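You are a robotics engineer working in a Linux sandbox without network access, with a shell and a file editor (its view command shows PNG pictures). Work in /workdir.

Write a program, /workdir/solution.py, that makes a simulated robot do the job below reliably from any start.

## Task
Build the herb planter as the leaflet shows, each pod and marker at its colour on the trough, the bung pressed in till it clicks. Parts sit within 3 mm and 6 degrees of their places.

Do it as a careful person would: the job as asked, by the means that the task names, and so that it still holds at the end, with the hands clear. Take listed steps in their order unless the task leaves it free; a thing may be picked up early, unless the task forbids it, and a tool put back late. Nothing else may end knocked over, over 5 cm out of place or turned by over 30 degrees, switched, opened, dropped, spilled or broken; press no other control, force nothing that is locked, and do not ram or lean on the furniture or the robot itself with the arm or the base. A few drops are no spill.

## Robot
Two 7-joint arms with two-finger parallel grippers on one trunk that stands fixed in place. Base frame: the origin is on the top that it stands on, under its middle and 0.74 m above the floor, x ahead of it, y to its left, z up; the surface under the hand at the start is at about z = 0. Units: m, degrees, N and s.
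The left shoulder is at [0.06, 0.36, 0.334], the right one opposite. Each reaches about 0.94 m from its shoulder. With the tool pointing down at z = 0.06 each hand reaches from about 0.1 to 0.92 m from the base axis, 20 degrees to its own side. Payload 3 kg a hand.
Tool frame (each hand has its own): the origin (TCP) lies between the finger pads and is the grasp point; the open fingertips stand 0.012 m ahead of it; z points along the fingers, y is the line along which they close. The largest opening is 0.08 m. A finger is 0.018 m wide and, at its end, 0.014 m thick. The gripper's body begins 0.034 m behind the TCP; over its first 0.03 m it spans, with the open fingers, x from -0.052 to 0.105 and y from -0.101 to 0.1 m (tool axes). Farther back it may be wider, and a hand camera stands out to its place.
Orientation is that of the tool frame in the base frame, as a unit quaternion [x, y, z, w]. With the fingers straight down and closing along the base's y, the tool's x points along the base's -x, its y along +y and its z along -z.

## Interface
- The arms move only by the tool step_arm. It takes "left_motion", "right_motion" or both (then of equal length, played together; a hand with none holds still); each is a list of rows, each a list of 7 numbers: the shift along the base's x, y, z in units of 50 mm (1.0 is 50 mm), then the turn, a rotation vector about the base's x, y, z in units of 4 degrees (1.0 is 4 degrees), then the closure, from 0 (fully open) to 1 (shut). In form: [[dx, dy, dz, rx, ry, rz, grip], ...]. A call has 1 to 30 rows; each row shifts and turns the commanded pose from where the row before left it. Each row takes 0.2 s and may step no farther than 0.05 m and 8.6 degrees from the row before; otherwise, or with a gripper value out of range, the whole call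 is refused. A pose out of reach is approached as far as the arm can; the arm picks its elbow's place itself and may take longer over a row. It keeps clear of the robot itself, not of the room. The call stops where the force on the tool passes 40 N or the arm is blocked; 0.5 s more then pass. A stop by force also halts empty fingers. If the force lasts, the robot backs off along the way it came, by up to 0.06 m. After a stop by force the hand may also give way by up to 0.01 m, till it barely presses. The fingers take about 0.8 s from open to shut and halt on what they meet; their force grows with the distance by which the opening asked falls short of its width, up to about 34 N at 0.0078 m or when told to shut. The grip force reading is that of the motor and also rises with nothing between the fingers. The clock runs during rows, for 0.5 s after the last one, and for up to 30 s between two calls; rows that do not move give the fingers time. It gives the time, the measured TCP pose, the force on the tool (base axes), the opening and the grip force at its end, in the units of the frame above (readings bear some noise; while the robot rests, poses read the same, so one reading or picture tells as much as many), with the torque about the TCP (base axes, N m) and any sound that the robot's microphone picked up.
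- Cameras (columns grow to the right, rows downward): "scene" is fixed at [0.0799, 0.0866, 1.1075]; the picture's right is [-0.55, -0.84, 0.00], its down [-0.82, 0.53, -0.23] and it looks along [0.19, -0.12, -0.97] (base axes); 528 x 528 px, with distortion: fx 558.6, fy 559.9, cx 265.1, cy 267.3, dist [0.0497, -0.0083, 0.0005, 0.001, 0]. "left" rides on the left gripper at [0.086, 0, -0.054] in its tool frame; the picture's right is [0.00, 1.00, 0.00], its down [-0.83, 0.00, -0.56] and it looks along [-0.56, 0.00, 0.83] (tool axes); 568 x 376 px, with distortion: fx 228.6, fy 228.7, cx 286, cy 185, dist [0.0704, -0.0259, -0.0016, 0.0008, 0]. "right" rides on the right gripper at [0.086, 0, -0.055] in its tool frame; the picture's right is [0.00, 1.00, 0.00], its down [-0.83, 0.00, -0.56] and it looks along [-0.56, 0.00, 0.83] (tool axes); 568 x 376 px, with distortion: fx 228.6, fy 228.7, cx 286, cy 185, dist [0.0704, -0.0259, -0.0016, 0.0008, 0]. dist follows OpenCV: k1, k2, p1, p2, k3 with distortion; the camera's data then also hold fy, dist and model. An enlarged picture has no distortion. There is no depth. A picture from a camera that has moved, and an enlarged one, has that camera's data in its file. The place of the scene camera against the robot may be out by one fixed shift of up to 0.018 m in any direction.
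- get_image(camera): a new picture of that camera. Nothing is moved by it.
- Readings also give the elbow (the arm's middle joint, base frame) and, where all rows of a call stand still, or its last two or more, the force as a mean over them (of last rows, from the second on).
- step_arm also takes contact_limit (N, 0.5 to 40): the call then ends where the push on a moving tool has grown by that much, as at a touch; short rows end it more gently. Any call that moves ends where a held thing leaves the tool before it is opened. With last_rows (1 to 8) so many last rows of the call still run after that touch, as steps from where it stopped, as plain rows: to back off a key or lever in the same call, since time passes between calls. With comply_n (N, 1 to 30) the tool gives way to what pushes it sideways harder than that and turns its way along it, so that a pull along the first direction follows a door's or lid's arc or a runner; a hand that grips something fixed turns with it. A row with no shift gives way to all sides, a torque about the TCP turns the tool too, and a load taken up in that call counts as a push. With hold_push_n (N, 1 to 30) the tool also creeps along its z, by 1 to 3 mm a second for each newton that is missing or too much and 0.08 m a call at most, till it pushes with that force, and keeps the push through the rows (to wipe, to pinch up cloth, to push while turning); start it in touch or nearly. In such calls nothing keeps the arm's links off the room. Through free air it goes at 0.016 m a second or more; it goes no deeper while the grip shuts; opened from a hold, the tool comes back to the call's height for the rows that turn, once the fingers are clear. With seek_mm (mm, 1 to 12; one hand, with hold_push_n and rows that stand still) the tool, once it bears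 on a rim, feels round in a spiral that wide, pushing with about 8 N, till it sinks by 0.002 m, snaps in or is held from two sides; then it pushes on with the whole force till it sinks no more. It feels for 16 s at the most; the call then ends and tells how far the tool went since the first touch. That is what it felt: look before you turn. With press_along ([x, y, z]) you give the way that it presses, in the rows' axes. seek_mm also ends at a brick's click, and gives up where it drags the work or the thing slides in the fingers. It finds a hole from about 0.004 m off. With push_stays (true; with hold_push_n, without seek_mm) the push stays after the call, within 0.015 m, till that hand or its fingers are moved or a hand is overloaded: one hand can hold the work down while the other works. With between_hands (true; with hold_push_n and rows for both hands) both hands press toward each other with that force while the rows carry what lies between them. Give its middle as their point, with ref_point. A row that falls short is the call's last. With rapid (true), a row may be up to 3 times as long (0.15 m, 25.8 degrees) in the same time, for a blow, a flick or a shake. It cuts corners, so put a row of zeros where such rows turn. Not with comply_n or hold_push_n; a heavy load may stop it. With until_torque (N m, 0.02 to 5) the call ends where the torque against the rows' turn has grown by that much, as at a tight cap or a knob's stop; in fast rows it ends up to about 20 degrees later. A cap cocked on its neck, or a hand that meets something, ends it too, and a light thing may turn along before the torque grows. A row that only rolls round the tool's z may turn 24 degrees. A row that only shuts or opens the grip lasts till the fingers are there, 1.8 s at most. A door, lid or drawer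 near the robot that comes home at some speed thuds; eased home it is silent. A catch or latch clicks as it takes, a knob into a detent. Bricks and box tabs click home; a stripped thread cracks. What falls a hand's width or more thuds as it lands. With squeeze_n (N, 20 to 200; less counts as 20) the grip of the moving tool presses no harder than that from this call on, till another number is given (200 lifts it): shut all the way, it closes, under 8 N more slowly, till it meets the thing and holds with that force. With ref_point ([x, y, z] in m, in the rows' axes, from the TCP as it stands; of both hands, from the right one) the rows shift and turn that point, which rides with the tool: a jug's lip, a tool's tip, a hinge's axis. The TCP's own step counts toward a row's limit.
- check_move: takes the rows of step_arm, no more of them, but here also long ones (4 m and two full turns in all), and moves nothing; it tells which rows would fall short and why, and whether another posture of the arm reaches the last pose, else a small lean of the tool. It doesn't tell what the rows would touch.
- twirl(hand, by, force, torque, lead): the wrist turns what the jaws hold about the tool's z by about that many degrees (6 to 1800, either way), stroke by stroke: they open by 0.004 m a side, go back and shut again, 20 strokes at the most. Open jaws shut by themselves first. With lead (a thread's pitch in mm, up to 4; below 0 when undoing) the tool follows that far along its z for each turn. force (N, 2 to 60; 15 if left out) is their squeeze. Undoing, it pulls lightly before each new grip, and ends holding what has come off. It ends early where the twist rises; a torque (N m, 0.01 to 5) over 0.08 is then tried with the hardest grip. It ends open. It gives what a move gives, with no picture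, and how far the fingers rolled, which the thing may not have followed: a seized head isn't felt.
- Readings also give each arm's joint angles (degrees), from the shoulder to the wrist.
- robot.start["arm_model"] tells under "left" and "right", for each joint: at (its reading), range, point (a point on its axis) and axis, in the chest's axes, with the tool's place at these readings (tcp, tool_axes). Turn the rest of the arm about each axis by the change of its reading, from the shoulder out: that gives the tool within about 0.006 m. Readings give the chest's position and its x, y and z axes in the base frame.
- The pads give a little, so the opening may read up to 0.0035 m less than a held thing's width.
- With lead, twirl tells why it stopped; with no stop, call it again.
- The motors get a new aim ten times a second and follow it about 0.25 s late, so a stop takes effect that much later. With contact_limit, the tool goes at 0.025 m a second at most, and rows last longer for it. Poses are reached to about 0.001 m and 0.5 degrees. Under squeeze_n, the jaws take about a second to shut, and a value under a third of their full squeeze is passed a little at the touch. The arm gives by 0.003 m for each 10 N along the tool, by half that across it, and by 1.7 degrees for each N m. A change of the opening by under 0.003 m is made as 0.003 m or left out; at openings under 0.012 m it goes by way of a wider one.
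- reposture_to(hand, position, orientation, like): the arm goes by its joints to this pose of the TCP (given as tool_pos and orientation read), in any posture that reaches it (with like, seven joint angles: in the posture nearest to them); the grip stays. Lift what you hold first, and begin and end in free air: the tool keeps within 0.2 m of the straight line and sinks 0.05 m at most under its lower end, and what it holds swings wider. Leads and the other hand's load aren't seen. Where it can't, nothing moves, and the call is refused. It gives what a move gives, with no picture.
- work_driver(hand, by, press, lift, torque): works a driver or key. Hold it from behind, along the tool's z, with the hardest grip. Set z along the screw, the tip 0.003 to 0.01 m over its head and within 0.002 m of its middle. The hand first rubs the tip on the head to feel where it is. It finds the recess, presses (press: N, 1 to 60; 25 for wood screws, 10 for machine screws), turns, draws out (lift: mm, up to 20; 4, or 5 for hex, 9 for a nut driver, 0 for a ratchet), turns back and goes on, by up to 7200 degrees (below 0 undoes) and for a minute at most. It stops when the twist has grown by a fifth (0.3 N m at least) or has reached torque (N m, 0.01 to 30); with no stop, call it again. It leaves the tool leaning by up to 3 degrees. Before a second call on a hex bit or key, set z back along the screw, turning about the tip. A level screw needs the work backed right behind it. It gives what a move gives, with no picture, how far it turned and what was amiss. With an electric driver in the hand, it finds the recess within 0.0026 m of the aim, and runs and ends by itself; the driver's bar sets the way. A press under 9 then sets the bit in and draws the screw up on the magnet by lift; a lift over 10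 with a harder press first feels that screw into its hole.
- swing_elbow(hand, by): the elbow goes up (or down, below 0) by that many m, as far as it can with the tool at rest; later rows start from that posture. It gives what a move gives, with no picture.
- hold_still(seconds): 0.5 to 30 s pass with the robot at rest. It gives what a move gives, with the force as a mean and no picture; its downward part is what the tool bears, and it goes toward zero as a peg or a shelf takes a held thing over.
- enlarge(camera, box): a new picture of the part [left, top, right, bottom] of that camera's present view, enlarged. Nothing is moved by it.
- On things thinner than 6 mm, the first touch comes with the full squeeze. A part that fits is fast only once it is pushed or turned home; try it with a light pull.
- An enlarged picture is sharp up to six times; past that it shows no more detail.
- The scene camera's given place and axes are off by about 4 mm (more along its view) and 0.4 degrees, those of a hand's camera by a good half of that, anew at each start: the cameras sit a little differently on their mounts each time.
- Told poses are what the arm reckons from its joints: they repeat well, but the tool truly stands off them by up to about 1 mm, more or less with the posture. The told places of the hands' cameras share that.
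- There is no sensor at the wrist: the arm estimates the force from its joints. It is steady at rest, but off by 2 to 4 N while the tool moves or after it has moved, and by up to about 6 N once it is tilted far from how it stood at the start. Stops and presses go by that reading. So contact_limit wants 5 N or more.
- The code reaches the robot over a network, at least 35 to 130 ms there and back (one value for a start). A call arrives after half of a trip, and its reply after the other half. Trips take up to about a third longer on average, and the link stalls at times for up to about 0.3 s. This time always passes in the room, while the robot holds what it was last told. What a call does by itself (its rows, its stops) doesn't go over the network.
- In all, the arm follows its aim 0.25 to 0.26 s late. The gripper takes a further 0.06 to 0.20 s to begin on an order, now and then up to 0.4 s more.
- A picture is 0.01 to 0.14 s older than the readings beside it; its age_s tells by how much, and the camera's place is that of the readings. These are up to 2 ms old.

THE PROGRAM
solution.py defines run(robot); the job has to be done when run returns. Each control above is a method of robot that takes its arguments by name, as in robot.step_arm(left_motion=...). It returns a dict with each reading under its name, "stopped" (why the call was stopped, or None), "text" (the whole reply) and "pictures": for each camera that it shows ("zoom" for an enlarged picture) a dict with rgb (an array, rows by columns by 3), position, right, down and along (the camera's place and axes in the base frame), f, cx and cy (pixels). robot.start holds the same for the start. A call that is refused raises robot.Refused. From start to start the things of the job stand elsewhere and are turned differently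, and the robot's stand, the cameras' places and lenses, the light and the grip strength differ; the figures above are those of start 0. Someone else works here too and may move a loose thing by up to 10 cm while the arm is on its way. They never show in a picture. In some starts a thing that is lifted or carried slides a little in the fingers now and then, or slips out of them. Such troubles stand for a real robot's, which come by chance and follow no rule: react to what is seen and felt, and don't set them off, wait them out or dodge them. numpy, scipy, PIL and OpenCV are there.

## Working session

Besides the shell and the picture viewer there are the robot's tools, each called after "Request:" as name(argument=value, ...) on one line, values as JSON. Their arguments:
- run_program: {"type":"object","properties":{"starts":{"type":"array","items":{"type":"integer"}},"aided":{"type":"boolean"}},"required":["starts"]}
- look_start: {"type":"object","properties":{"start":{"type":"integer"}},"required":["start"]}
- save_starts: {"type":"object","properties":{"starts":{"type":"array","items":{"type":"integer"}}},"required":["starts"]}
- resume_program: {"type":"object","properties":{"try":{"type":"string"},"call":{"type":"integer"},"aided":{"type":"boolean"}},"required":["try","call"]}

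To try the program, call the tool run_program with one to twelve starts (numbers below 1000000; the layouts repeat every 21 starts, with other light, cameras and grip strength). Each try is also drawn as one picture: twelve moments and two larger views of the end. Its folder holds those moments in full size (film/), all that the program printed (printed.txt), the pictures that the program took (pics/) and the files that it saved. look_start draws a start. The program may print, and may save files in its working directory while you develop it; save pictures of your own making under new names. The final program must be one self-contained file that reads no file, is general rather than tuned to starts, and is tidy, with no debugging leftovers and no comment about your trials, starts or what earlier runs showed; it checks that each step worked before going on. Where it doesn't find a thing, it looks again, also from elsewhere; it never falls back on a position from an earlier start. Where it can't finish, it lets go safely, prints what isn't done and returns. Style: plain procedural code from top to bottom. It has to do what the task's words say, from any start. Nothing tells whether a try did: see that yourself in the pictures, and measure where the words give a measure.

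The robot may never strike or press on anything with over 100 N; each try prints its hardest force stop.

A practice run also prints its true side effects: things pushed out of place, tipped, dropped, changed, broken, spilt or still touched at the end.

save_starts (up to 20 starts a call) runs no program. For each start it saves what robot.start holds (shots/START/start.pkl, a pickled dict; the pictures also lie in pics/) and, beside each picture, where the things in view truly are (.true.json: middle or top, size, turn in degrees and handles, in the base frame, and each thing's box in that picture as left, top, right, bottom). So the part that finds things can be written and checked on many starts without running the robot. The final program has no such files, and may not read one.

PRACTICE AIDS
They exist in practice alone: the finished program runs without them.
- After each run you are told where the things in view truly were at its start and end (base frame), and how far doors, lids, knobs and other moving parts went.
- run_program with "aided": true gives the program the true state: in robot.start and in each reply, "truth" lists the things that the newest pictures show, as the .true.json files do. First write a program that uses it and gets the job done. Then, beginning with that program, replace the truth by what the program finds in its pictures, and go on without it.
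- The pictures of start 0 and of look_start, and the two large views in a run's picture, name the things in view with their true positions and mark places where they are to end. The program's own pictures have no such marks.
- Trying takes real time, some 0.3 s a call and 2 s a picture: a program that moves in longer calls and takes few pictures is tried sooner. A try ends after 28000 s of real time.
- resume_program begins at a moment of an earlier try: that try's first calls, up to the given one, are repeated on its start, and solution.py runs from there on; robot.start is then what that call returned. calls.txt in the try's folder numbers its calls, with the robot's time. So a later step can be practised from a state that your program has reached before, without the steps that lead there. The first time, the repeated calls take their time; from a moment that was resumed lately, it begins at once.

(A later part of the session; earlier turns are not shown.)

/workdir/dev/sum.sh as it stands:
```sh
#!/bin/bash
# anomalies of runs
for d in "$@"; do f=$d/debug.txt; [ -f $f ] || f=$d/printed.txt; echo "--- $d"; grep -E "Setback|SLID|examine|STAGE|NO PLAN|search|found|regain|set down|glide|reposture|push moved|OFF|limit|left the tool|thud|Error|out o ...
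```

Request:
run_program(starts=[30,35,24,23,26,28,31,34,36,37,39,40])

```text
start 30: the program ran to its end; ended at 1120 s after 581 calls; force stops 2, the hardest at 443 N; side effects: none; picture: runs/033_start30/film.png
truly, at the start (base frame, m): herb planter trough middle [0.362, -0.175, 0.041], turned -89.0 degrees; pot plate middle [0.248, -0.177, 0.018], turned -89.0 degrees; pot basket middle [0.181, -0.42, 0.022], turned -41.0 degrees; seedling dome middle [0.284, -0.525, 0.037], turned -95.0 degrees; basil pod middle [0.341, 0.05, 0.042], turned -89.0 degrees; basil marker middle [0.305, 0.114, 0.034], turned -89.0 degrees; pot basket middle [0.351, -0.409, 0.038], turned -129.0 degrees; seedling dome middle [0.366, -0.547, 0.037], turned -8.0 degrees; thyme pod middle [0.469, 0.028, 0.042], turned 80.0 degrees; thyme marker middle [0.36, 0.115, 0.034], turned -89.0 degrees; pot basket middle [0.456, -0.409, 0.038], turned -89.0 degrees; seedling dome middle [0.515, -0.523, 0.037], turned 16.0 degrees; chives pod middle [0.17, -0.035, 0.016], turned -92.0 degrees; chives marker middle [0.25, 0.114, 0.034], turned -89.0 degrees; gauge tube middle [0.265, 0.179, 0.052], turned -89.0 degrees; level float middle [0.33, 0.18, 0.06], turned -89.0 degrees
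truly, at the end (base frame, m): herb planter trough middle [0.364, -0.174, 0.041], turned -90.0 degrees; pot plate middle [0.373, -0.174, 0.074], turned -91.0 degrees; pot basket middle [0.372, -0.24, 0.063], turned 105.0 degrees; seedling dome middle [0.372, -0.24, 0.108], turned -46.0 degrees; basil pod middle [0.374, -0.108, 0.071], turned -109.0 degrees; basil marker middle [0.326, -0.108, 0.079], turned -91.0 degrees; pot basket middle [0.373, -0.174, 0.063], turned -79.0 degrees; seedling dome middle [0.374, -0.174, 0.108], turned 32.0 degrees; thyme pod middle [0.374, -0.173, 0.071], turned 22.0 degrees; thyme marker middle [0.326, -0.173, 0.079], turned -90.0 degrees; pot basket middle [0.374, -0.108, 0.063], turned -43.0 degrees; seedling dome middle [0.374, -0.108, 0.108], turned 97.0 degrees; chives pod middle [0.371, -0.24, 0.071], turned 144.0 degrees; chives marker middle [0.325, -0.239, 0.079], turned -90.0 degrees; gauge tube middle [0.334, -0.294, 0.06], turned 42.0 degrees; level float middle [0.333, -0.295, 0.068], turned -44.0 degrees
The planter is built.

start 35: the program ran to its end; ended at 1026 s after 519 calls; force stops 0; side effects: none; picture: runs/033_start35/film.png
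truly, at the start (base frame, m): herb planter trough middle [0.364, -0.124, 0.041], turned -89.0 degrees; pot plate middle [0.224, -0.118, 0.018], turned 70.0 degrees; pot basket middle [0.269, -0.339, 0.038], turned 84.0 degrees; seedling dome middle [0.217, -0.512, 0.032], turned -157.0 degrees; basil pod middle [0.343, 0.101, 0.042], turned -89.0 degrees; basil marker middle [0.308, 0.165, 0.034], turned -89.0 degrees; pot basket middle [0.261, -0.418, 0.038], turned -11.0 degrees; seedling dome middle [0.349, -0.46, 0.037], turned -58.0 degrees; thyme pod middle [0.418, 0.101, 0.042], turned -89.0 degrees; thyme marker middle [0.363, 0.166, 0.034], turned -89.0 degrees; pot basket middle [0.491, -0.342, 0.038], turned 175.0 degrees; seedling dome middle [0.407, -0.343, 0.037], turned -70.0 degrees; chives pod middle [0.171, 0.071, 0.017], turned 104.0 degrees; chives marker middle [0.253, 0.165, 0.034], turned -89.0 degrees; gauge tube middle [0.267, 0.23, 0.052], turned -89.0 degrees; level float middle [0.332, 0.231, 0.06], turned -89.0 degrees
truly, at the end (base frame, m): herb planter trough middle [0.364, -0.124, 0.041], turned -89.0 degrees; pot plate middle [0.372, -0.125, 0.074], turned 91.0 degrees; pot basket middle [0.372, -0.124, 0.063], turned 90.0 degrees; seedling dome middle [0.373, -0.19, 0.108], turned -78.0 degrees; basil pod middle [0.371, -0.058, 0.071], turned -115.0 degrees; basil marker middle [0.324, -0.059, 0.079], turned -89.0 degrees; pot basket middle [0.373, -0.19, 0.063], turned -11.0 degrees; seedling dome middle [0.372, -0.124, 0.108], turned 10.0 degrees; thyme pod middle [0.372, -0.125, 0.071], turned -136.0 degrees; thyme marker middle [0.325, -0.124, 0.079], turned -90.0 degrees; pot basket middle [0.371, -0.058, 0.063],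 turned -116.0 degrees; seedling dome middle [0.371, -0.058, 0.108], turned -47.0 degrees; chives pod middle [0.373, -0.19, 0.071], turned -101.0 degrees; chives marker middle [0.326, -0.191, 0.079], turned -89.0 degrees; gauge tube middle [0.335, -0.246, 0.06], turned 101.0 degrees; level float middle [0.335, -0.246, 0.068], turned -50.0 degrees
The planter is built.

start 24: the program ran to its end; ended at 1023 s after 535 calls; force stops 0; side effects: none; picture: runs/033_start24/film.png
truly, at the start (base frame, m): herb planter trough middle [0.362, 0.001, 0.041], turned -89.0 degrees; pot plate middle [0.248, -0.002, 0.018], turned -89.0 degrees; pot basket middle [0.248, -0.241, 0.038], turned 85.0 degrees; seedling dome middle [0.24, -0.349, 0.037], turned -83.0 degrees; basil pod middle [0.338, 0.225, 0.042], turned -89.0 degrees; basil marker middle [0.302, 0.289, 0.034], turned -89.0 degrees; pot basket middle [0.351, -0.21, 0.038], turned -97.0 degrees; seedling dome middle [0.369, -0.329, 0.037], turned -89.0 degrees; thyme pod middle [0.482, 0.238, 0.042], turned -60.0 degrees; thyme marker middle [0.357, 0.291, 0.034], turned -89.0 degrees; pot basket middle [0.438, -0.254, 0.038], turned 8.0 degrees; seedling dome middle [0.521, -0.366, 0.034], turned -23.0 degrees; chives pod middle [0.213, 0.228, 0.042], turned -39.0 degrees; chives marker middle [0.247, 0.288, 0.034], turned -89.0 degrees; gauge tube middle [0.26, 0.354, 0.052], turned -89.0 degrees; level float middle [0.325, 0.355, 0.06], turned -89.0 degrees
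truly, at the end (base frame, m): herb planter trough middle [0.362, 0.001, 0.041], turned -89.0 degrees; pot plate middle [0.37, 0.001, 0.074], turned -88.0 degrees; pot basket middle [0.371, -0.066, 0.063], turned 88.0 degrees; seedling dome middle [0.372, -0.065, 0.108], turned -80.0 degrees; basil pod middle [0.367, 0.066, 0.071], turned -82.0 degrees; basil marker middle [0.321, 0.066, 0.079], turned -89.0 degrees; pot basket middle [0.37, 0.001, 0.063], turned -79.0 degrees; seedling dome middle [0.37, 0.001, 0.108], turned -99.0 degrees; thyme pod middle [0.37, 0.002, 0.071], turned -35.0 degrees; thyme marker middle [0.323, 0.0, 0.079], turned -88.0 degrees; pot basket middle [0.368, 0.067, 0.063], turned 105.0 degrees; seedling dome middle [0.368, 0.067, 0.108], turned 72.0 degrees; chives pod middle [0.371, -0.065, 0.071], turned -53.0 degrees; chives marker middle [0.325, -0.066, 0.079], turned -89.0 degrees; gauge tube middle [0.334, -0.121, 0.06], turned -18.0 degrees; level float middle [0.334, -0.121, 0.068], turned 118.0 degrees
The planter is built.

start 23: the program ran to its end; ended at 887 s after 476 calls; force stops 0; side effects: none; picture: runs/033_start23/film.png
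truly, at the start (base frame, m): herb planter trough middle [0.362, -0.133, 0.041], turned -91.0 degrees; pot plate middle [0.258, -0.112, 0.018], turned -96.0 degrees; pot basket middle [0.264, -0.366, 0.038], turned -91.0 degrees; seedling dome middle [0.265, -0.494, 0.037], turned 121.0 degrees; basil pod middle [0.35, 0.092, 0.042], turned -91.0 degrees; basil marker middle [0.316, 0.158, 0.034], turned -91.0 degrees; pot basket middle [0.356, -0.368, 0.038], turned -91.0 degrees; seedling dome middle [0.354, -0.463, 0.037], turned -91.0 degrees; thyme pod middle [0.456, 0.076, 0.042], turned -26.0 degrees; thyme marker middle [0.371, 0.157, 0.034], turned -91.0 degrees; pot basket middle [0.485, -0.365, 0.038], turned 149.0 degrees; seedling dome middle [0.447, -0.54, 0.033], turned 36.0 degrees; chives pod middle [0.223, 0.087, 0.042], turned 69.0 degrees; chives marker middle [0.261, 0.159, 0.034], turned -91.0 degrees; gauge tube middle [0.278, 0.224, 0.052], turned -91.0 degrees; level float middle [0.343, 0.223, 0.06], turned -91.0 degrees
truly, at the end (base frame, m): herb planter trough middle [0.362, -0.133, 0.041], turned -91.0 degrees; pot plate middle [0.37, -0.134, 0.074], turned -91.0 degrees; pot basket middle [0.369, -0.2, 0.063], turned -41.0 degrees; seedling dome middle [0.369, -0.199, 0.108], turned 168.0 degrees; basil pod middle [0.372, -0.067, 0.071], turned -78.0 degrees; basil marker middle [0.324, -0.066, 0.079], turned -91.0 degrees; pot basket middle [0.37, -0.134, 0.063], turned -32.0 degrees; seedling dome middle [0.37, -0.133, 0.108], turned -20.0 degrees; thyme pod middle [0.37, -0.133, 0.071], turned -23.0 degrees; thyme marker middle [0.323, -0.133, 0.079], turned -91.0 degrees; pot basket middle [0.371, -0.068, 0.063], turned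 -143.0 degrees; seedling dome middle [0.372, -0.067, 0.108], turned 157.0 degrees; chives pod middle [0.369, -0.199, 0.071], turned 35.0 degrees; chives marker middle [0.322, -0.198, 0.079], turned -91.0 degrees; gauge tube middle [0.329, -0.253, 0.06], turned 43.0 degrees; level float middle [0.329, -0.253, 0.068], turned -64.0 degrees
The planter is built.

start 26: the program ran to its end; ended at 931 s after 509 calls; force stops 0; side effects: none; picture: runs/033_start26/film.png
truly, at the start (base frame, m): herb planter trough middle [0.353, -0.109, 0.041], turned -87.0 degrees; pot plate middle [0.216, -0.12, 0.018], turned -110.0 degrees; pot basket middle [0.313, -0.334, 0.038], turned -165.0 degrees; seedling dome middle [0.218, -0.514, 0.032], turned -12.0 degrees; basil pod middle [0.323, 0.115, 0.042], turned -87.0 degrees; basil marker middle [0.285, 0.178, 0.034], turned -87.0 degrees; pot basket middle [0.271, -0.423, 0.038], turned -75.0 degrees; seedling dome middle [0.377, -0.486, 0.037], turned 52.0 degrees; thyme pod middle [0.398, 0.119, 0.042], turned -87.0 degrees; thyme marker middle [0.34, 0.181, 0.034], turned -87.0 degrees; pot basket middle [0.468, -0.322, 0.038], turned 89.0 degrees; seedling dome middle [0.486, -0.422, 0.037], turned 34.0 degrees; chives pod middle [0.226, 0.081, 0.042], turned -70.0 degrees; chives marker middle [0.23, 0.175, 0.034], turned -87.0 degrees; gauge tube middle [0.242, 0.241, 0.052], turned -87.0 degrees; level float middle [0.307, 0.244, 0.06], turned -87.0 degrees
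truly, at the end (base frame, m): herb planter trough middle [0.353, -0.109, 0.041], turned -87.0 degrees; pot plate middle [0.361, -0.109, 0.074], turned -87.0 degrees; pot basket middle [0.361, -0.109, 0.063], turned 172.0 degrees; seedling dome middle [0.364, -0.174, 0.108], turned -60.0 degrees; basil pod middle [0.357, -0.042, 0.071], turned -103.0 degrees; basil marker middle [0.31, -0.045, 0.079], turned -87.0 degrees; pot basket middle [0.364, -0.175, 0.063], turned -99.0 degrees; seedling dome middle [0.361, -0.108, 0.108], turned 67.0 degrees; thyme pod middle [0.361, -0.108, 0.071], turned -86.0 degrees; thyme marker middle [0.314, -0.111, 0.079], turned -87.0 degrees; pot basket middle [0.358, -0.043, 0.063], turned 143.0 degrees; seedling dome middle [0.358, -0.043, 0.108], turned 62.0 degrees; chives pod middle [0.365, -0.174, 0.071], turned -127.0 degrees; chives marker middle [0.317, -0.176, 0.079], turned -87.0 degrees; gauge tube middle [0.329, -0.231, 0.06], turned -91.0 degrees; level float middle [0.329, -0.231, 0.068], turned -61.0 degrees
The planter is built.

start 28: the program ran to its end; ended at 896 s after 495 calls; force stops 0; side effects: none; picture: runs/033_start28/film.png
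truly, at the start (base frame, m): herb planter trough middle [0.362, -0.143, 0.041], turned -90.0 degrees; pot plate middle [0.221, -0.165, 0.018], turned 65.0 degrees; pot basket middle [0.289, -0.375, 0.038], turned -102.0 degrees; seedling dome middle [0.264, -0.526, 0.037], turned 123.0 degrees; basil pod middle [0.344, 0.082, 0.042], turned -90.0 degrees; basil marker middle [0.309, 0.147, 0.034], turned -90.0 degrees; pot basket middle [0.362, -0.378, 0.038], turned -90.0 degrees; seedling dome middle [0.37, -0.493, 0.037], turned 17.0 degrees; thyme pod middle [0.464, 0.087, 0.042], turned -157.0 degrees; thyme marker middle [0.364, 0.147, 0.034], turned -90.0 degrees; pot basket middle [0.493, -0.392, 0.038], turned 94.0 degrees; seedling dome middle [0.53, -0.495, 0.033], turned 140.0 degrees; chives pod middle [0.248, 0.01, 0.042], turned -27.0 degrees; chives marker middle [0.254, 0.147, 0.034], turned -90.0 degrees; gauge tube middle [0.268, 0.212, 0.052], turned -90.0 degrees; level float middle [0.333, 0.212, 0.06], turned -90.0 degrees
truly, at the end (base frame, m): herb planter trough middle [0.362, -0.142, 0.041], turned -90.0 degrees; pot plate middle [0.37, -0.142, 0.074], turned 90.0 degrees; pot basket middle [0.37, -0.208, 0.063], turned -71.0 degrees; seedling dome middle [0.37, -0.208, 0.108], turned -2.0 degrees; basil pod middle [0.37, -0.075, 0.071], turned -89.0 degrees; basil marker middle [0.323, -0.076, 0.079], turned -90.0 degrees; pot basket middle [0.37, -0.142, 0.063], turned -29.0 degrees; seedling dome middle [0.37, -0.141, 0.108], turned 76.0 degrees; thyme pod middle [0.37, -0.142, 0.071], turned -152.0 degrees; thyme marker middle [0.323, -0.142, 0.079], turned -90.0 degrees; pot basket middle [0.369, -0.075, 0.063], turned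 169.0 degrees; seedling dome middle [0.369, -0.075, 0.108], turned 171.0 degrees; chives pod middle [0.37, -0.208, 0.071], turned -11.0 degrees; chives marker middle [0.323, -0.208, 0.079], turned -90.0 degrees; gauge tube middle [0.332, -0.263, 0.06], turned 98.0 degrees; level float middle [0.332, -0.263, 0.068], turned -52.0 degrees
The planter is built.

start 31: the program ran to its end; ended at 963 s after 512 calls; force stops 0; side effects: none; picture: runs/033_start31/film.png
truly, at the start (base frame, m): herb planter trough middle [0.347, -0.116, 0.041], turned -90.0 degrees; pot plate middle [0.233, -0.117, 0.018], turned -90.0 degrees; pot basket middle [0.239, -0.363, 0.038], turned 128.0 degrees; seedling dome middle [0.227, -0.492, 0.037], turned 91.0 degrees; basil pod middle [0.284, 0.081, 0.042], turned 3.0 degrees; basil marker middle [0.291, 0.173, 0.034], turned -90.0 degrees; pot basket middle [0.348, -0.351, 0.038], turned -90.0 degrees; seedling dome middle [0.351, -0.483, 0.037], turned -179.0 degrees; thyme pod middle [0.456, 0.106, 0.042], turned -67.0 degrees; thyme marker middle [0.346, 0.174, 0.034], turned -90.0 degrees; pot basket middle [0.44, -0.35, 0.038], turned -90.0 degrees; seedling dome middle [0.45, -0.471, 0.037], turned 64.0 degrees; chives pod middle [0.201, 0.02, 0.042], turned 105.0 degrees; chives marker middle [0.236, 0.173, 0.034], turned -90.0 degrees; gauge tube middle [0.251, 0.238, 0.052], turned -90.0 degrees; level float middle [0.316, 0.238, 0.06], turned -90.0 degrees
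truly, at the end (base frame, m): herb planter trough middle [0.347, -0.117, 0.041], turned -89.0 degrees; pot plate middle [0.355, -0.116, 0.074], turned -89.0 degrees; pot basket middle [0.356, -0.182, 0.063], turned 109.0 degrees; seedling dome middle [0.357, -0.182, 0.108], turned 18.0 degrees; basil pod middle [0.355, -0.051, 0.071], turned -14.0 degrees; basil marker middle [0.307, -0.051, 0.079], turned -90.0 degrees; pot basket middle [0.355, -0.116, 0.063], turned -41.0 degrees; seedling dome middle [0.355, -0.116, 0.108], turned -82.0 degrees; thyme pod middle [0.355, -0.116, 0.071], turned -100.0 degrees; thyme marker middle [0.308, -0.117, 0.079], turned -90.0 degrees; pot basket middle [0.354, -0.05, 0.063], turned -64.0 degrees; seedling dome middle [0.354, -0.051, 0.108], turned 120.0 degrees; chives pod middle [0.356, -0.182, 0.071], turned 164.0 degrees; chives marker middle [0.309, -0.183, 0.079], turned -89.0 degrees; gauge tube middle [0.319, -0.238, 0.06], turned 37.0 degrees; level float middle [0.319, -0.238, 0.068], turned -89.0 degrees
The planter is built.

start 34: the program ran to its end; ended at 1142 s after 547 calls; force stops 0; side effects: none; picture: runs/033_start34/film.png
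truly, at the start (base frame, m): herb planter trough middle [0.355, -0.123, 0.041], turned -89.0 degrees; pot plate middle [0.241, -0.125, 0.018], turned -89.0 degrees; pot basket middle [0.267, -0.36, 0.038], turned -89.0 degrees; seedling dome middle [0.236, -0.446, 0.037], turned 128.0 degrees; basil pod middle [0.367, 0.11, 0.042], turned -114.0 degrees; basil marker middle [0.295, 0.166, 0.034], turned -89.0 degrees; pot basket middle [0.359, -0.358, 0.038], turned -89.0 degrees; seedling dome middle [0.358, -0.481, 0.037], turned 57.0 degrees; thyme pod middle [0.434, 0.127, 0.042], turned 77.0 degrees; thyme marker middle [0.35, 0.167, 0.034], turned -89.0 degrees; pot basket middle [0.468, -0.333, 0.038], turned 159.0 degrees; seedling dome middle [0.458, -0.508, 0.037], turned -66.0 degrees; chives pod middle [0.22, 0.045, 0.042], turned 150.0 degrees; chives marker middle [0.24, 0.165, 0.034], turned -89.0 degrees; gauge tube middle [0.254, 0.23, 0.052], turned -89.0 degrees; level float middle [0.319, 0.231, 0.06], turned -89.0 degrees
truly, at the end (base frame, m): herb planter trough middle [0.355, -0.123, 0.041], turned -89.0 degrees; pot plate middle [0.363, -0.123, 0.074], turned -89.0 degrees; pot basket middle [0.365, -0.189, 0.063], turned -50.0 degrees; seedling dome middle [0.363, -0.122, 0.108], turned 69.0 degrees; basil pod middle [0.361, -0.056, 0.071], turned -139.0 degrees; basil marker middle [0.315, -0.058, 0.079], turned -88.0 degrees; pot basket middle [0.363, -0.122, 0.063], turned -42.0 degrees; seedling dome middle [0.365, -0.188, 0.108], turned 119.0 degrees; thyme pod middle [0.363, -0.122, 0.071], turned 11.0 degrees; thyme marker middle [0.316, -0.124, 0.079], turned -89.0 degrees; pot basket middle [0.362, -0.056, 0.063], turned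 174.0 degrees; seedling dome middle [0.362, -0.055, 0.108], turned -19.0 degrees; chives pod middle [0.365, -0.188, 0.071], turned 151.0 degrees; chives marker middle [0.318, -0.189, 0.079], turned -89.0 degrees; gauge tube middle [0.328, -0.244, 0.06], turned 45.0 degrees; level float middle [0.328, -0.244, 0.068], turned -113.0 degrees
The planter is built.

start 36: the program ran to its end; ended at 926 s after 509 calls; force stops 0; side effects: none; picture: runs/033_start36/film.png
truly, at the start (base frame, m): herb planter trough middle [0.329, -0.171, 0.041], turned -92.0 degrees; pot plate middle [0.215, -0.166, 0.018], turned -92.0 degrees; pot basket middle [0.218, -0.421, 0.038], turned 64.0 degrees; seedling dome middle [0.231, -0.533, 0.037], turned 91.0 degrees; basil pod middle [0.32, 0.055, 0.042], turned -92.0 degrees; basil marker middle [0.287, 0.121, 0.034], turned -92.0 degrees; pot basket middle [0.344, -0.436, 0.038], turned -58.0 degrees; seedling dome middle [0.437, -0.475, 0.037], turned 111.0 degrees; thyme pod middle [0.458, 0.097, 0.042], turned 124.0 degrees; thyme marker middle [0.342, 0.119, 0.034], turned -92.0 degrees; pot basket middle [0.461, -0.394, 0.038], turned -88.0 degrees; seedling dome middle [0.459, -0.575, 0.032], turned 164.0 degrees; chives pod middle [0.204, 0.055, 0.042], turned -6.0 degrees; chives marker middle [0.232, 0.123, 0.034], turned -92.0 degrees; gauge tube middle [0.25, 0.188, 0.052], turned -92.0 degrees; level float middle [0.315, 0.185, 0.06], turned -92.0 degrees
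truly, at the end (base frame, m): herb planter trough middle [0.328, -0.171, 0.041], turned -92.0 degrees; pot plate middle [0.336, -0.171, 0.074], turned -92.0 degrees; pot basket middle [0.334, -0.238, 0.063], turned 140.0 degrees; seedling dome middle [0.334, -0.237, 0.108], turned -27.0 degrees; basil pod middle [0.339, -0.104, 0.071], turned -110.0 degrees; basil marker middle [0.292, -0.103, 0.079], turned -92.0 degrees; pot basket middle [0.336, -0.171, 0.063], turned -11.0 degrees; seedling dome middle [0.336, -0.17, 0.108], turned 134.0 degrees; thyme pod middle [0.336, -0.171, 0.071], turned 126.0 degrees; thyme marker middle [0.289, -0.17, 0.079], turned -92.0 degrees; pot basket middle [0.339, -0.105, 0.063], turned -60.0 degrees; seedling dome middle [0.339, -0.104, 0.108], turned 129.0 degrees; chives pod middle [0.334, -0.238, 0.071], turned -39.0 degrees; chives marker middle [0.286, -0.235, 0.079], turned -92.0 degrees; gauge tube middle [0.293, -0.29, 0.06], turned 121.0 degrees; level float middle [0.294, -0.29, 0.068], turned 142.0 degrees
The planter is built.

start 37: the program ran to its end; ended at 968 s after 487 calls; force stops 0; side effects: none; picture: runs/033_start37/film.png
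truly, at the start (base frame, m): herb planter trough middle [0.349, -0.144, 0.041], turned -94.0 degrees; pot plate middle [0.235, -0.137, 0.018], turned -94.0 degrees; pot basket middle [0.258, -0.358, 0.038], turned -78.0 degrees; seedling dome middle [0.21, -0.521, 0.037], turned -3.0 degrees; basil pod middle [0.346, 0.081, 0.042], turned -94.0 degrees; basil marker middle [0.315, 0.148, 0.034], turned -94.0 degrees; pot basket middle [0.333, -0.379, 0.038], turned -94.0 degrees; seedling dome middle [0.327, -0.474, 0.037], turned -94.0 degrees; thyme pod middle [0.464, 0.084, 0.042], turned 93.0 degrees; thyme marker middle [0.37, 0.145, 0.034], turned -94.0 degrees; pot basket middle [0.455, -0.405, 0.038], turned 170.0 degrees; seedling dome middle [0.44, -0.557, 0.033], turned -14.0 degrees; chives pod middle [0.219, 0.097, 0.042], turned 29.0 degrees; chives marker middle [0.26, 0.152, 0.034], turned -94.0 degrees; gauge tube middle [0.279, 0.216, 0.052], turned -94.0 degrees; level float middle [0.344, 0.212, 0.06], turned -94.0 degrees
truly, at the end (base frame, m): herb planter trough middle [0.347, -0.138, 0.041], turned -91.0 degrees; pot plate middle [0.355, -0.138, 0.074], turned -91.0 degrees; pot basket middle [0.355, -0.138, 0.063], turned -77.0 degrees; seedling dome middle [0.353, -0.204, 0.108], turned 95.0 degrees; basil pod middle [0.357, -0.072, 0.071], turned -124.0 degrees; basil marker middle [0.31, -0.071, 0.079], turned -91.0 degrees; pot basket middle [0.354, -0.205, 0.063], turned -66.0 degrees; seedling dome middle [0.355, -0.137, 0.108], turned -26.0 degrees; thyme pod middle [0.355, -0.137, 0.071], turned 80.0 degrees; thyme marker middle [0.308, -0.137, 0.079], turned -91.0 degrees; pot basket middle [0.357, -0.072, 0.063], turned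 -130.0 degrees; seedling dome middle [0.357, -0.072, 0.108], turned 47.0 degrees; chives pod middle [0.353, -0.204, 0.071], turned 46.0 degrees; chives marker middle [0.307, -0.203, 0.079], turned -91.0 degrees; gauge tube middle [0.314, -0.258, 0.06], turned 137.0 degrees; level float middle [0.314, -0.257, 0.068], turned 155.0 degrees
The planter is built.

start 39: the program ran to its end; ended at 1027 s after 512 calls; force stops 0; side effects: none; picture: runs/033_start39/film.png
truly, at the start (base frame, m): herb planter trough middle [0.288, -0.087, 0.041], turned -88.0 degrees; pot plate middle [0.174, -0.09, 0.018], turned -88.0 degrees; pot basket middle [0.196, -0.314, 0.038], turned -35.0 degrees; seedling dome middle [0.169, -0.438, 0.037], turned 62.0 degrees; basil pod middle [0.264, 0.137, 0.042], turned -88.0 degrees; basil marker middle [0.227, 0.201, 0.034], turned -88.0 degrees; pot basket middle [0.294, -0.322, 0.038], turned -88.0 degrees; seedling dome middle [0.313, -0.445, 0.037], turned -91.0 degrees; thyme pod middle [0.421, 0.184, 0.042], turned -63.0 degrees; thyme marker middle [0.282, 0.203, 0.034], turned -88.0 degrees; pot basket middle [0.386, -0.319, 0.038], turned -88.0 degrees; seedling dome middle [0.401, -0.462, 0.037], turned -7.0 degrees; chives pod middle [0.189, 0.135, 0.042], turned -88.0 degrees; chives marker middle [0.172, 0.2, 0.034], turned -88.0 degrees; gauge tube middle [0.185, 0.265, 0.052], turned -88.0 degrees; level float middle [0.25, 0.267, 0.06], turned -88.0 degrees
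truly, at the end (base frame, m): herb planter trough middle [0.289, -0.088, 0.041], turned -88.0 degrees; pot plate middle [0.297, -0.087, 0.074], turned -88.0 degrees; pot basket middle [0.298, -0.153, 0.063], turned 12.0 degrees; seedling dome middle [0.298, -0.153, 0.108], turned 69.0 degrees; basil pod middle [0.294, -0.022, 0.071], turned -84.0 degrees; basil marker middle [0.248, -0.023, 0.079], turned -88.0 degrees; pot basket middle [0.297, -0.087, 0.063], turned -135.0 degrees; seedling dome middle [0.297, -0.087, 0.108], turned -37.0 degrees; thyme pod middle [0.297, -0.087, 0.071], turned -116.0 degrees; thyme marker middle [0.25, -0.089, 0.079], turned -88.0 degrees; pot basket middle [0.295, -0.021, 0.063], turned -46.0 degrees; seedling dome middle [0.295, -0.021, 0.108], turned 78.0 degrees; chives pod middle [0.298, -0.152, 0.071], turned -83.0 degrees; chives marker middle [0.252, -0.154, 0.079], turned 92.0 degrees; gauge tube middle [0.262, -0.21, 0.06], turned -112.0 degrees; level float middle [0.262, -0.21, 0.068], turned 122.0 degrees
The planter is built.

start 40: the program ran to its end; ended at 1004 s after 529 calls; force stops 0; side effects: none; picture: runs/033_start40/film.png
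truly, at the start (base frame, m): herb planter trough middle [0.357, -0.135, 0.041], turned -88.0 degrees; pot plate middle [0.217, -0.12, 0.018], turned -67.0 degrees; pot basket middle [0.225, -0.384, 0.038], turned -89.0 degrees; seedling dome middle [0.233, -0.501, 0.037], turned 160.0 degrees; basil pod middle [0.331, 0.089, 0.042], turned -88.0 degrees; basil marker middle [0.294, 0.153, 0.034], turned -88.0 degrees; pot basket middle [0.364, -0.37, 0.038], turned -88.0 degrees; seedling dome middle [0.353, -0.538, 0.034], turned -14.0 degrees; thyme pod middle [0.441, 0.081, 0.042], turned 154.0 degrees; pot basket middle [0.436, -0.343, 0.038], turned 3.0 degrees; seedling dome middle [0.459, -0.462, 0.037], turned -88.0 degrees; chives pod middle [0.217, 0.027, 0.042], turned -2.0 degrees; chives marker middle [0.239, 0.151, 0.034], turned -88.0 degrees; gauge tube middle [0.252, 0.216, 0.052], turned -88.0 degrees; level float middle [0.317, 0.219, 0.06], turned -88.0 degrees; lamp post middle [0.419, 0.157, 0.095], turned -88.0 degrees
truly, at the end (base frame, m): herb planter trough middle [0.357, -0.135, 0.041], turned -88.0 degrees; pot plate middle [0.365, -0.135, 0.074], turned -88.0 degrees; pot basket middle [0.367, -0.201, 0.063], turned -20.0 degrees; seedling dome middle [0.368, -0.201, 0.108], turned -110.0 degrees; basil pod middle [0.363, -0.068, 0.071], turned -84.0 degrees; basil marker middle [0.316, -0.07, 0.079], turned -88.0 degrees; pot basket middle [0.366, -0.135, 0.063], turned -43.0 degrees; seedling dome middle [0.366, -0.134, 0.108], turned 129.0 degrees; thyme pod middle [0.365, -0.135, 0.071], turned 149.0 degrees; thyme marker middle [0.318, -0.137, 0.079], turned -88.0 degrees; pot basket middle [0.363, -0.069, 0.063], turned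 53.0 degrees; seedling dome middle [0.363, -0.068, 0.108], turned -21.0 degrees; chives pod middle [0.368, -0.201, 0.071], turned -29.0 degrees; chives marker middle [0.321, -0.202, 0.079], turned -88.0 degrees; gauge tube middle [0.331, -0.257, 0.06], turned 105.0 degrees; level float middle [0.332, -0.257, 0.068], turned -66.0 degrees
The planter is built.
```

```bash
cd /workdir; export OMP_NUM_THREADS=1 OPENBLAS_NUM_THREADS=1; grep -n -B14 -A12 "passed its limit" runs/033_start30/debug.txt | cut -c1-200
```

```text
16-[ 113  24]      stopped: stopped in row 4 (left hand): touch 
17-[ 113  24]    sink left 1.2 F [1.7 1.7 2.9] off [-0.2  0.5] at [ 1.24  8.32 67.74] open 23.0
18-[ 117  25]    trough 0.60 [ 0.04 -0.11 -0.06 -0.01]
19-[ 117  25]    confirm 0.73 [-5.11  0.1   2.59  0.25  1.75  0.02] OFF
20-[ 120  26]    trough 0.58 [0.08 0.24 0.63 0.  ]
21-[ 120  26]    confirm 0.80 [-5.07 -0.21  1.89  0.43  1.68  0.07] OFF
22-[ 125  27]    trough 0.58 [ 0.12 -0.04  0.08 -0.02]
23-[ 125  27]    confirm 0.65 [-5.22  0.38  2.82  0.75  1.62  0.1 ] OFF
24-[ 130  28]    trough 0.51 [-0.04 -0.3   0.43  0.04]
25-[ 130  28]    confirm 0.57 [-5.08  0.29  2.47  0.41  1.77  0.03] OFF
26-Setback: the plate does not sit right.
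27-[ 130  28] == plate: right cost 6 lean 2 yaw 1 at [ 371. -180.   68.    2.   91.]  (0s)
28-[ 145  29]    refit 0.64 (was 0.60) [-1.26 -0.47 -1.78] tilt 1.5 free 0.64/1.5
29-[ 147  30]    refit 0.67 (was 0.60) [-0.11 -0.1   0.04] tilt 1.5 free 0.67/1.5
30:[ 151  30]      stopped: stopped in row 4 (right hand): the force on the tool passed its limit at 443 N (the readings are from after the stop) 
31-[ 153  30]    held 23.4 [-0.09  1.44 -1.81 -0.04  0.36 -0.22]
32-[ 156  32]    in hand 0.61 bottom [-0.91  0.94 -3.28] top [-0.69  1.24 -3.27] turn [ 1.15 -0.86 -0.37] 
33-[ 156  32]    trough 0.62 [ 0.19  3.68 -0.37 -0.93]
34-[ 159  34]    in hand 0.63 bottom [ 0.15  0.14 -0.05] top [ 0.16  0.13 -0.05] turn [-0.01 -0.02 -0.05] 
35-[ 159  34]    trough 0.66 [-0.62 -0.8  -0.86  0.04]
36-[ 163  34]      stopped: stopped in row 11 (right hand): touch 
37-[ 163  34]    sink left 5.0 F [-0.2  0.2  0. ] off [0.13 0.45] at [-0.54  8.18 70.7 ] open 23.4
38-[ 165  34]    push moved [ 0.4  0.  -0.5] F [-3.5 -1.9  8.8]
39-[ 166  34]      stopped: stopped in row 6 (right hand): touch 
40-[ 166  34]    sink left 3.9 F [-0.9  0.4  1.1] off [0.1 0. ] at [-0.54  8.8  69.58] open 23.4
41-[ 171  34]      stopped: stopped in row 3 (right hand): it sank and bears again, or is held from two sides {'the right tool went since the first touch': [-0.0017, -0.0009, -0.005]}
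42-[ 171  34]    push moved [-2.4 -1.  -5. ] F [ 0.3  1.  -0.2]
--
162-[ 645  95]    refit 0.46 (was 0.55) [-0.42  0.3  -1.05] tilt 0.1 free 0.45/0.7
163-[ 653  95]    held 15.0 [ 0.39 -0.07 -0.25 -0.07  0.16  0.05]
164-[ 655  97]    in hand 0.48 bottom [-0.6   1.32  0.8 ] top [-0.97  1.21  0.8 ] turn [-0.12  0.4  -0.01] 
165-[ 655  97]    trough 0.72 [ 0.39  0.22  0.11 -0.02]
166-[ 659  99]    in hand 0.48 bottom [-1.23 -0.37  0.36] top [-0.45  0.01  0.36] turn [ 0.41 -0.85 -0.  ] 
167-[ 659  99]    trough 0.65 [-0.06 -0.08  0.11  0.01]
168-[ 661 101]    in hand 0.48 bottom [ 0.02  0.1  -0.13] top [ 0.12 -0.   -0.13] turn [-0.12 -0.11 -0.  ] 
169-[ 661 101]    trough 0.85 [ 0.29 -0.26  0.05 -0.  ]
170-[ 667 101]    sink left -0.3 F [-0.4  0.3  3.6] off [0.65 0.09] at [-0.17  8.57 80.74] open 15.0
171-[ 670 102]    trough 0.70 [-0.16 -0.11 -0.31 -0.06]
172-[ 670 102]    confirm 0.54 [-0.8   1.25 -1.02  0.95  1.28 -0.  ] 
173-[ 670 102] == dome: right cost 10 lean 15 yaw -34 at [ 287. -524.   10.    0.   86.]  (3s)
174-[ 677 103]    refit 0.41 (was 0.43) [-2.89 -0.61 -1.9 ] tilt 0.1 free 0.31/3.2
175-[ 684 104]    refit 0.43 (was 0.43) [-0.08 -0.26  0.38] tilt 0.1 free 0.43/0.7
176:[ 688 104]      stopped: stopped in row 11 (right hand): the force on the tool passed its limit at 40 N (the readings are from after the stop) 
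177-[ 692 104]    held 15.0 [ 0.27 -0.18 -0.61 -0.19 -0.03  0.06]
178-[ 695 106]    in hand 0.52 bottom [ 0.12  1.75 -0.09] top [ 0.23  1.39 -0.12] turn [-0.39 -0.12  0.05] 
179-[ 695 106]    trough 0.75 [ 0.82 -0.17  0.52  0.05]
180-[ 699 108]    in hand 0.46 bottom [-0.13  0.32  0.17] top [-0.22 -0.16  0.2 ] turn [-0.5   0.11  0.14] 
181-[ 699 108]    trough 0.70 [ 0.07  0.19  0.07 -0.08]
182-[ 701 110]    in hand 0.46 bottom [ 0.08 -0.09 -0.06] top [ 0.09  0.03 -0.06] turn [ 0.12 -0.02 -0.03] 
183-[ 701 110]    trough 0.70 [-0.33 -0.05  0.08 -0.02]
184-[ 707 110]    sink left 0.0 F [-0.6  0.9  4.2] off [ 0.61 -0.03] at [66.17  8.64 81.01] open 15.0
185-[ 710 111]    trough 0.70 [ 0.03  0.35  0.27 -0.06]
186-[ 710 111]    confirm 0.60 [-0.33 -1.51 -0.69 -0.94  0.44 -0.  ] 
187-[ 710 111] == green marker: left cost 17 lean 8 yaw -179 at [306. 113.  10.   0. -89.]  (1s)
188-[ 723 112]    refit 0.58 (was 0.62) [ 0.39  0.86 -0.25] tilt 0.0 free 0.57/0.6
```

```bash
cd /workdir; dev/sum.sh runs/033* | grep -v "reposture False\|push moved" | cut -c1-190
```

```text
--- runs/033_start23
--- runs/033_start24
Setback: the dome stuck 3 mm short of its seat.
[ 661 119] == bung: left cost 53 lean 37 yaw -168 at [ 168. -166.   21.  180.   57.] STAGE (20s)
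Setback: the bung is not where it was.
[ 736 124] search bung [ 304.23 -330.27   24.25]
[ 759 130]   examine bung [ 299. -318.   19.   62.    8.] 0.56 -> (array([ 298., -318.,   19.,   62.,    8.]), '0.47')
[ 759 130]   found (array([ 298.29, -317.97,   19.05,   62.  ,    7.65]), '0.47')
--- runs/033_start26
[ 206  37]    glide [ 270.94 -422.62  168.9 ]
Setback: the basket is not where it was.
[ 216  39] search basket [ 271.01 -424.12    8.55]
[ 237  45]   examine basket [ 321. -390.    9.    0.  105.] 0.55 -> (array([ 321., -391.,    9.,    0.,  132.]), '0.53')
[ 237  45]   found (array([ 320.94, -390.54,    9.47,    0.08,  131.74]), '0.53')
[ 516  91]      stopped: None {'right hand out of reach, approached as far as the arm can': 'row 6 (row 6: joint 5 at its end (1 is at the shoulder); short by 0.012 m and
--- runs/033_start28
--- runs/033_start30
[ 117  25]    confirm 0.73 [-5.11  0.1   2.59  0.25  1.75  0.02] OFF
[ 120  26]    confirm 0.80 [-5.07 -0.21  1.89  0.43  1.68  0.07] OFF
[ 125  27]    confirm 0.65 [-5.22  0.38  2.82  0.75  1.62  0.1 ] OFF
[ 130  28]    confirm 0.57 [-5.08  0.29  2.47  0.41  1.77  0.03] OFF
Setback: the plate does not sit right.
[ 151  30]      stopped: stopped in row 4 (right hand): the force on the tool passed its limit at 443 N (the readings are from after the stop) 
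[ 246  49] == basket: right cost 65 lean 50 yaw -160 at [ 210. -416.   16.   79.  -83.] STAGE (13s)
[ 270  50]      stopped: None {'right hand out of reach, approached as far as the arm can': "row 8 (row 8: the arm would meet the robot's body; short by 0.005 m and 0.0 d
Setback: the right hand was held up on its way down.
[ 271  50] == basket: left cost 69 lean 11 yaw 7 at [ 208. -415.   16.   79.  -83.] STAGE (14s)
[ 299  50]      stopped: None {'left hand out of reach, approached as far as the arm can': 'row 4 (row 4: the arm would meet the other arm; short by 0.021 m and 3.0 degre
[ 299  50]    glide [ 197.46 -416.32  122.68]
Setback: the left arm found no free way.
[ 301  50] == basket: right cost 89 lean 44 yaw -164 at [ 208. -415.   16.   79.  -83.] STAGE (14s)
[ 350  53]    in hand 0.30 bottom [-4.32  1.34  2.6 ] top [-3.97  1.57  1.99] turn [-0.28  0.73  0.12] SLID
[ 479  75] == yellow pod: left cost 41 lean 19 yaw 2 at [204. -36.  14.  86. -88.] STAGE (24s)
[ 688 104]      stopped: stopped in row 11 (right hand): the force on the tool passed its limit at 40 N (the readings are from after the stop) 
--- runs/033_start31
[ 218  37]    glide [ 240.04 -362.49  156.6 ]
Setback: the dome is not where it was.
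[ 400  67] search dome [ 451.22 -470.19   11.09]
[ 414  73]   examine dome [ 449. -414.   11.    0.  111.] 0.57 -> (array([ 448., -414.,   11.,    0.,  -54.]), '0.50')
[ 414  73]   found (array([ 448.35, -414.11,   11.44,    0.05,  -54.21]), '0.50')
[ 733 123]    reposture True [ 30.   2.  24. 149.  -1.  30. -29.] [ 53.   1.   1. 149.   0.  30. -30.]
--- runs/033_start34
[ 500  80]      stopped: None {'right hand out of reach, approached as far as the arm can': "row 8 (row 8: the arm would meet the robot's body; short by 0.014 m and 0.0 d
[ 527  89] == NO PLAN
Setback: the dome cannot be taken as it seems to lie.
[ 527  89] search dome [596.15  83.95  40.51]
[ 592  95]   examine dome [ 506. -181.   96.   96.  -89.] 0.30 -> False
[ 686 109]   examine dome [ 359. -481.   11.    0.   95.] 0.55 -> (array([ 359., -480.,   12.,    0.,  179.]), '0.49')
[ 686 109]   found (array([ 358.84, -480.03,   11.58,    0.07,  179.29]), '0.49')
--- runs/033_start35
[ 215  37]    glide [ 260.75 -415.92  156.95]
[ 230  39]      stopped: None {'left hand out of reach, approached as far as the arm can': 'row 8 (row 8: the arm would meet the other arm; short by 0.005 m and 0.0 degre
[ 334  58] == yellow pod: left cost 44 lean 15 yaw 14 at [201.  78.  13.  83. -78.] STAGE (21s)
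Setback: the yellow marker has to be taken another way.
[ 715 113]    in hand 0.28 bottom [11.65  2.04  3.47] top [ 0.59  0.02 -1.05] turn [-1.6  14.94 -2.78] SLID
Setback: the yellow marker has turned in the fingers.
--- runs/033_start36
[ 104  22]    in hand 0.59 bottom [-0.79  0.38 -0.5 ] top [-0.17  0.4  -0.49] turn [ 0.06 -2.34  0.13] SLID
[ 225  41]    glide [ 221.36 -421.07  156.73]
[ 639 119]    glide [ 218.94 -351.32  120.02]
--- runs/033_start37
[ 136  23]    confirm 0.80 [-6.94  0.5  -0.31 -0.3   0.08  0.03] OFF
--- runs/033_start39
[ 621 105] == tube: right cost 31 lean 30 yaw -21 at [ 184.  264.    9.    0. -171.] STAGE (28s)
--- runs/033_start40
[ 218  37]    glide [ 225.12 -382.4   169.22]
[ 422  74]      stopped: stopped in row 7 (right hand): the held thing left the tool 
Setback: the dome has slipped out of the fingers.
[ 427  74] search dome [ 352.08 -529.5    72.54]
[ 441  80]   examine dome [ 353. -550.    5.   10.    6.] 0.63 -> (array([ 353., -549.,    5.,   11.,    2.]), '0.61')
[ 441  80]   found (array([ 352.96, -549.28,    5.39,   10.76,    1.55]), '0.61')
[ 933 153]      stopped: stopped in row 6 (left hand): the held thing left the tool 
Setback: the bar has slipped out of the fingers.
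[ 938 153] search bar [ 474.19 -131.96  104.02]
[ 957 159]   examine bar [ 474. -131.   48.    0.  -88.] 0.92 -> (array([ 474., -131.,   48.,    0.,  -88.]), '0.76')
[ 957 159]   found (array([ 474.01, -131.04,   48.15,    0.03,  -87.93]), '0.76')
```

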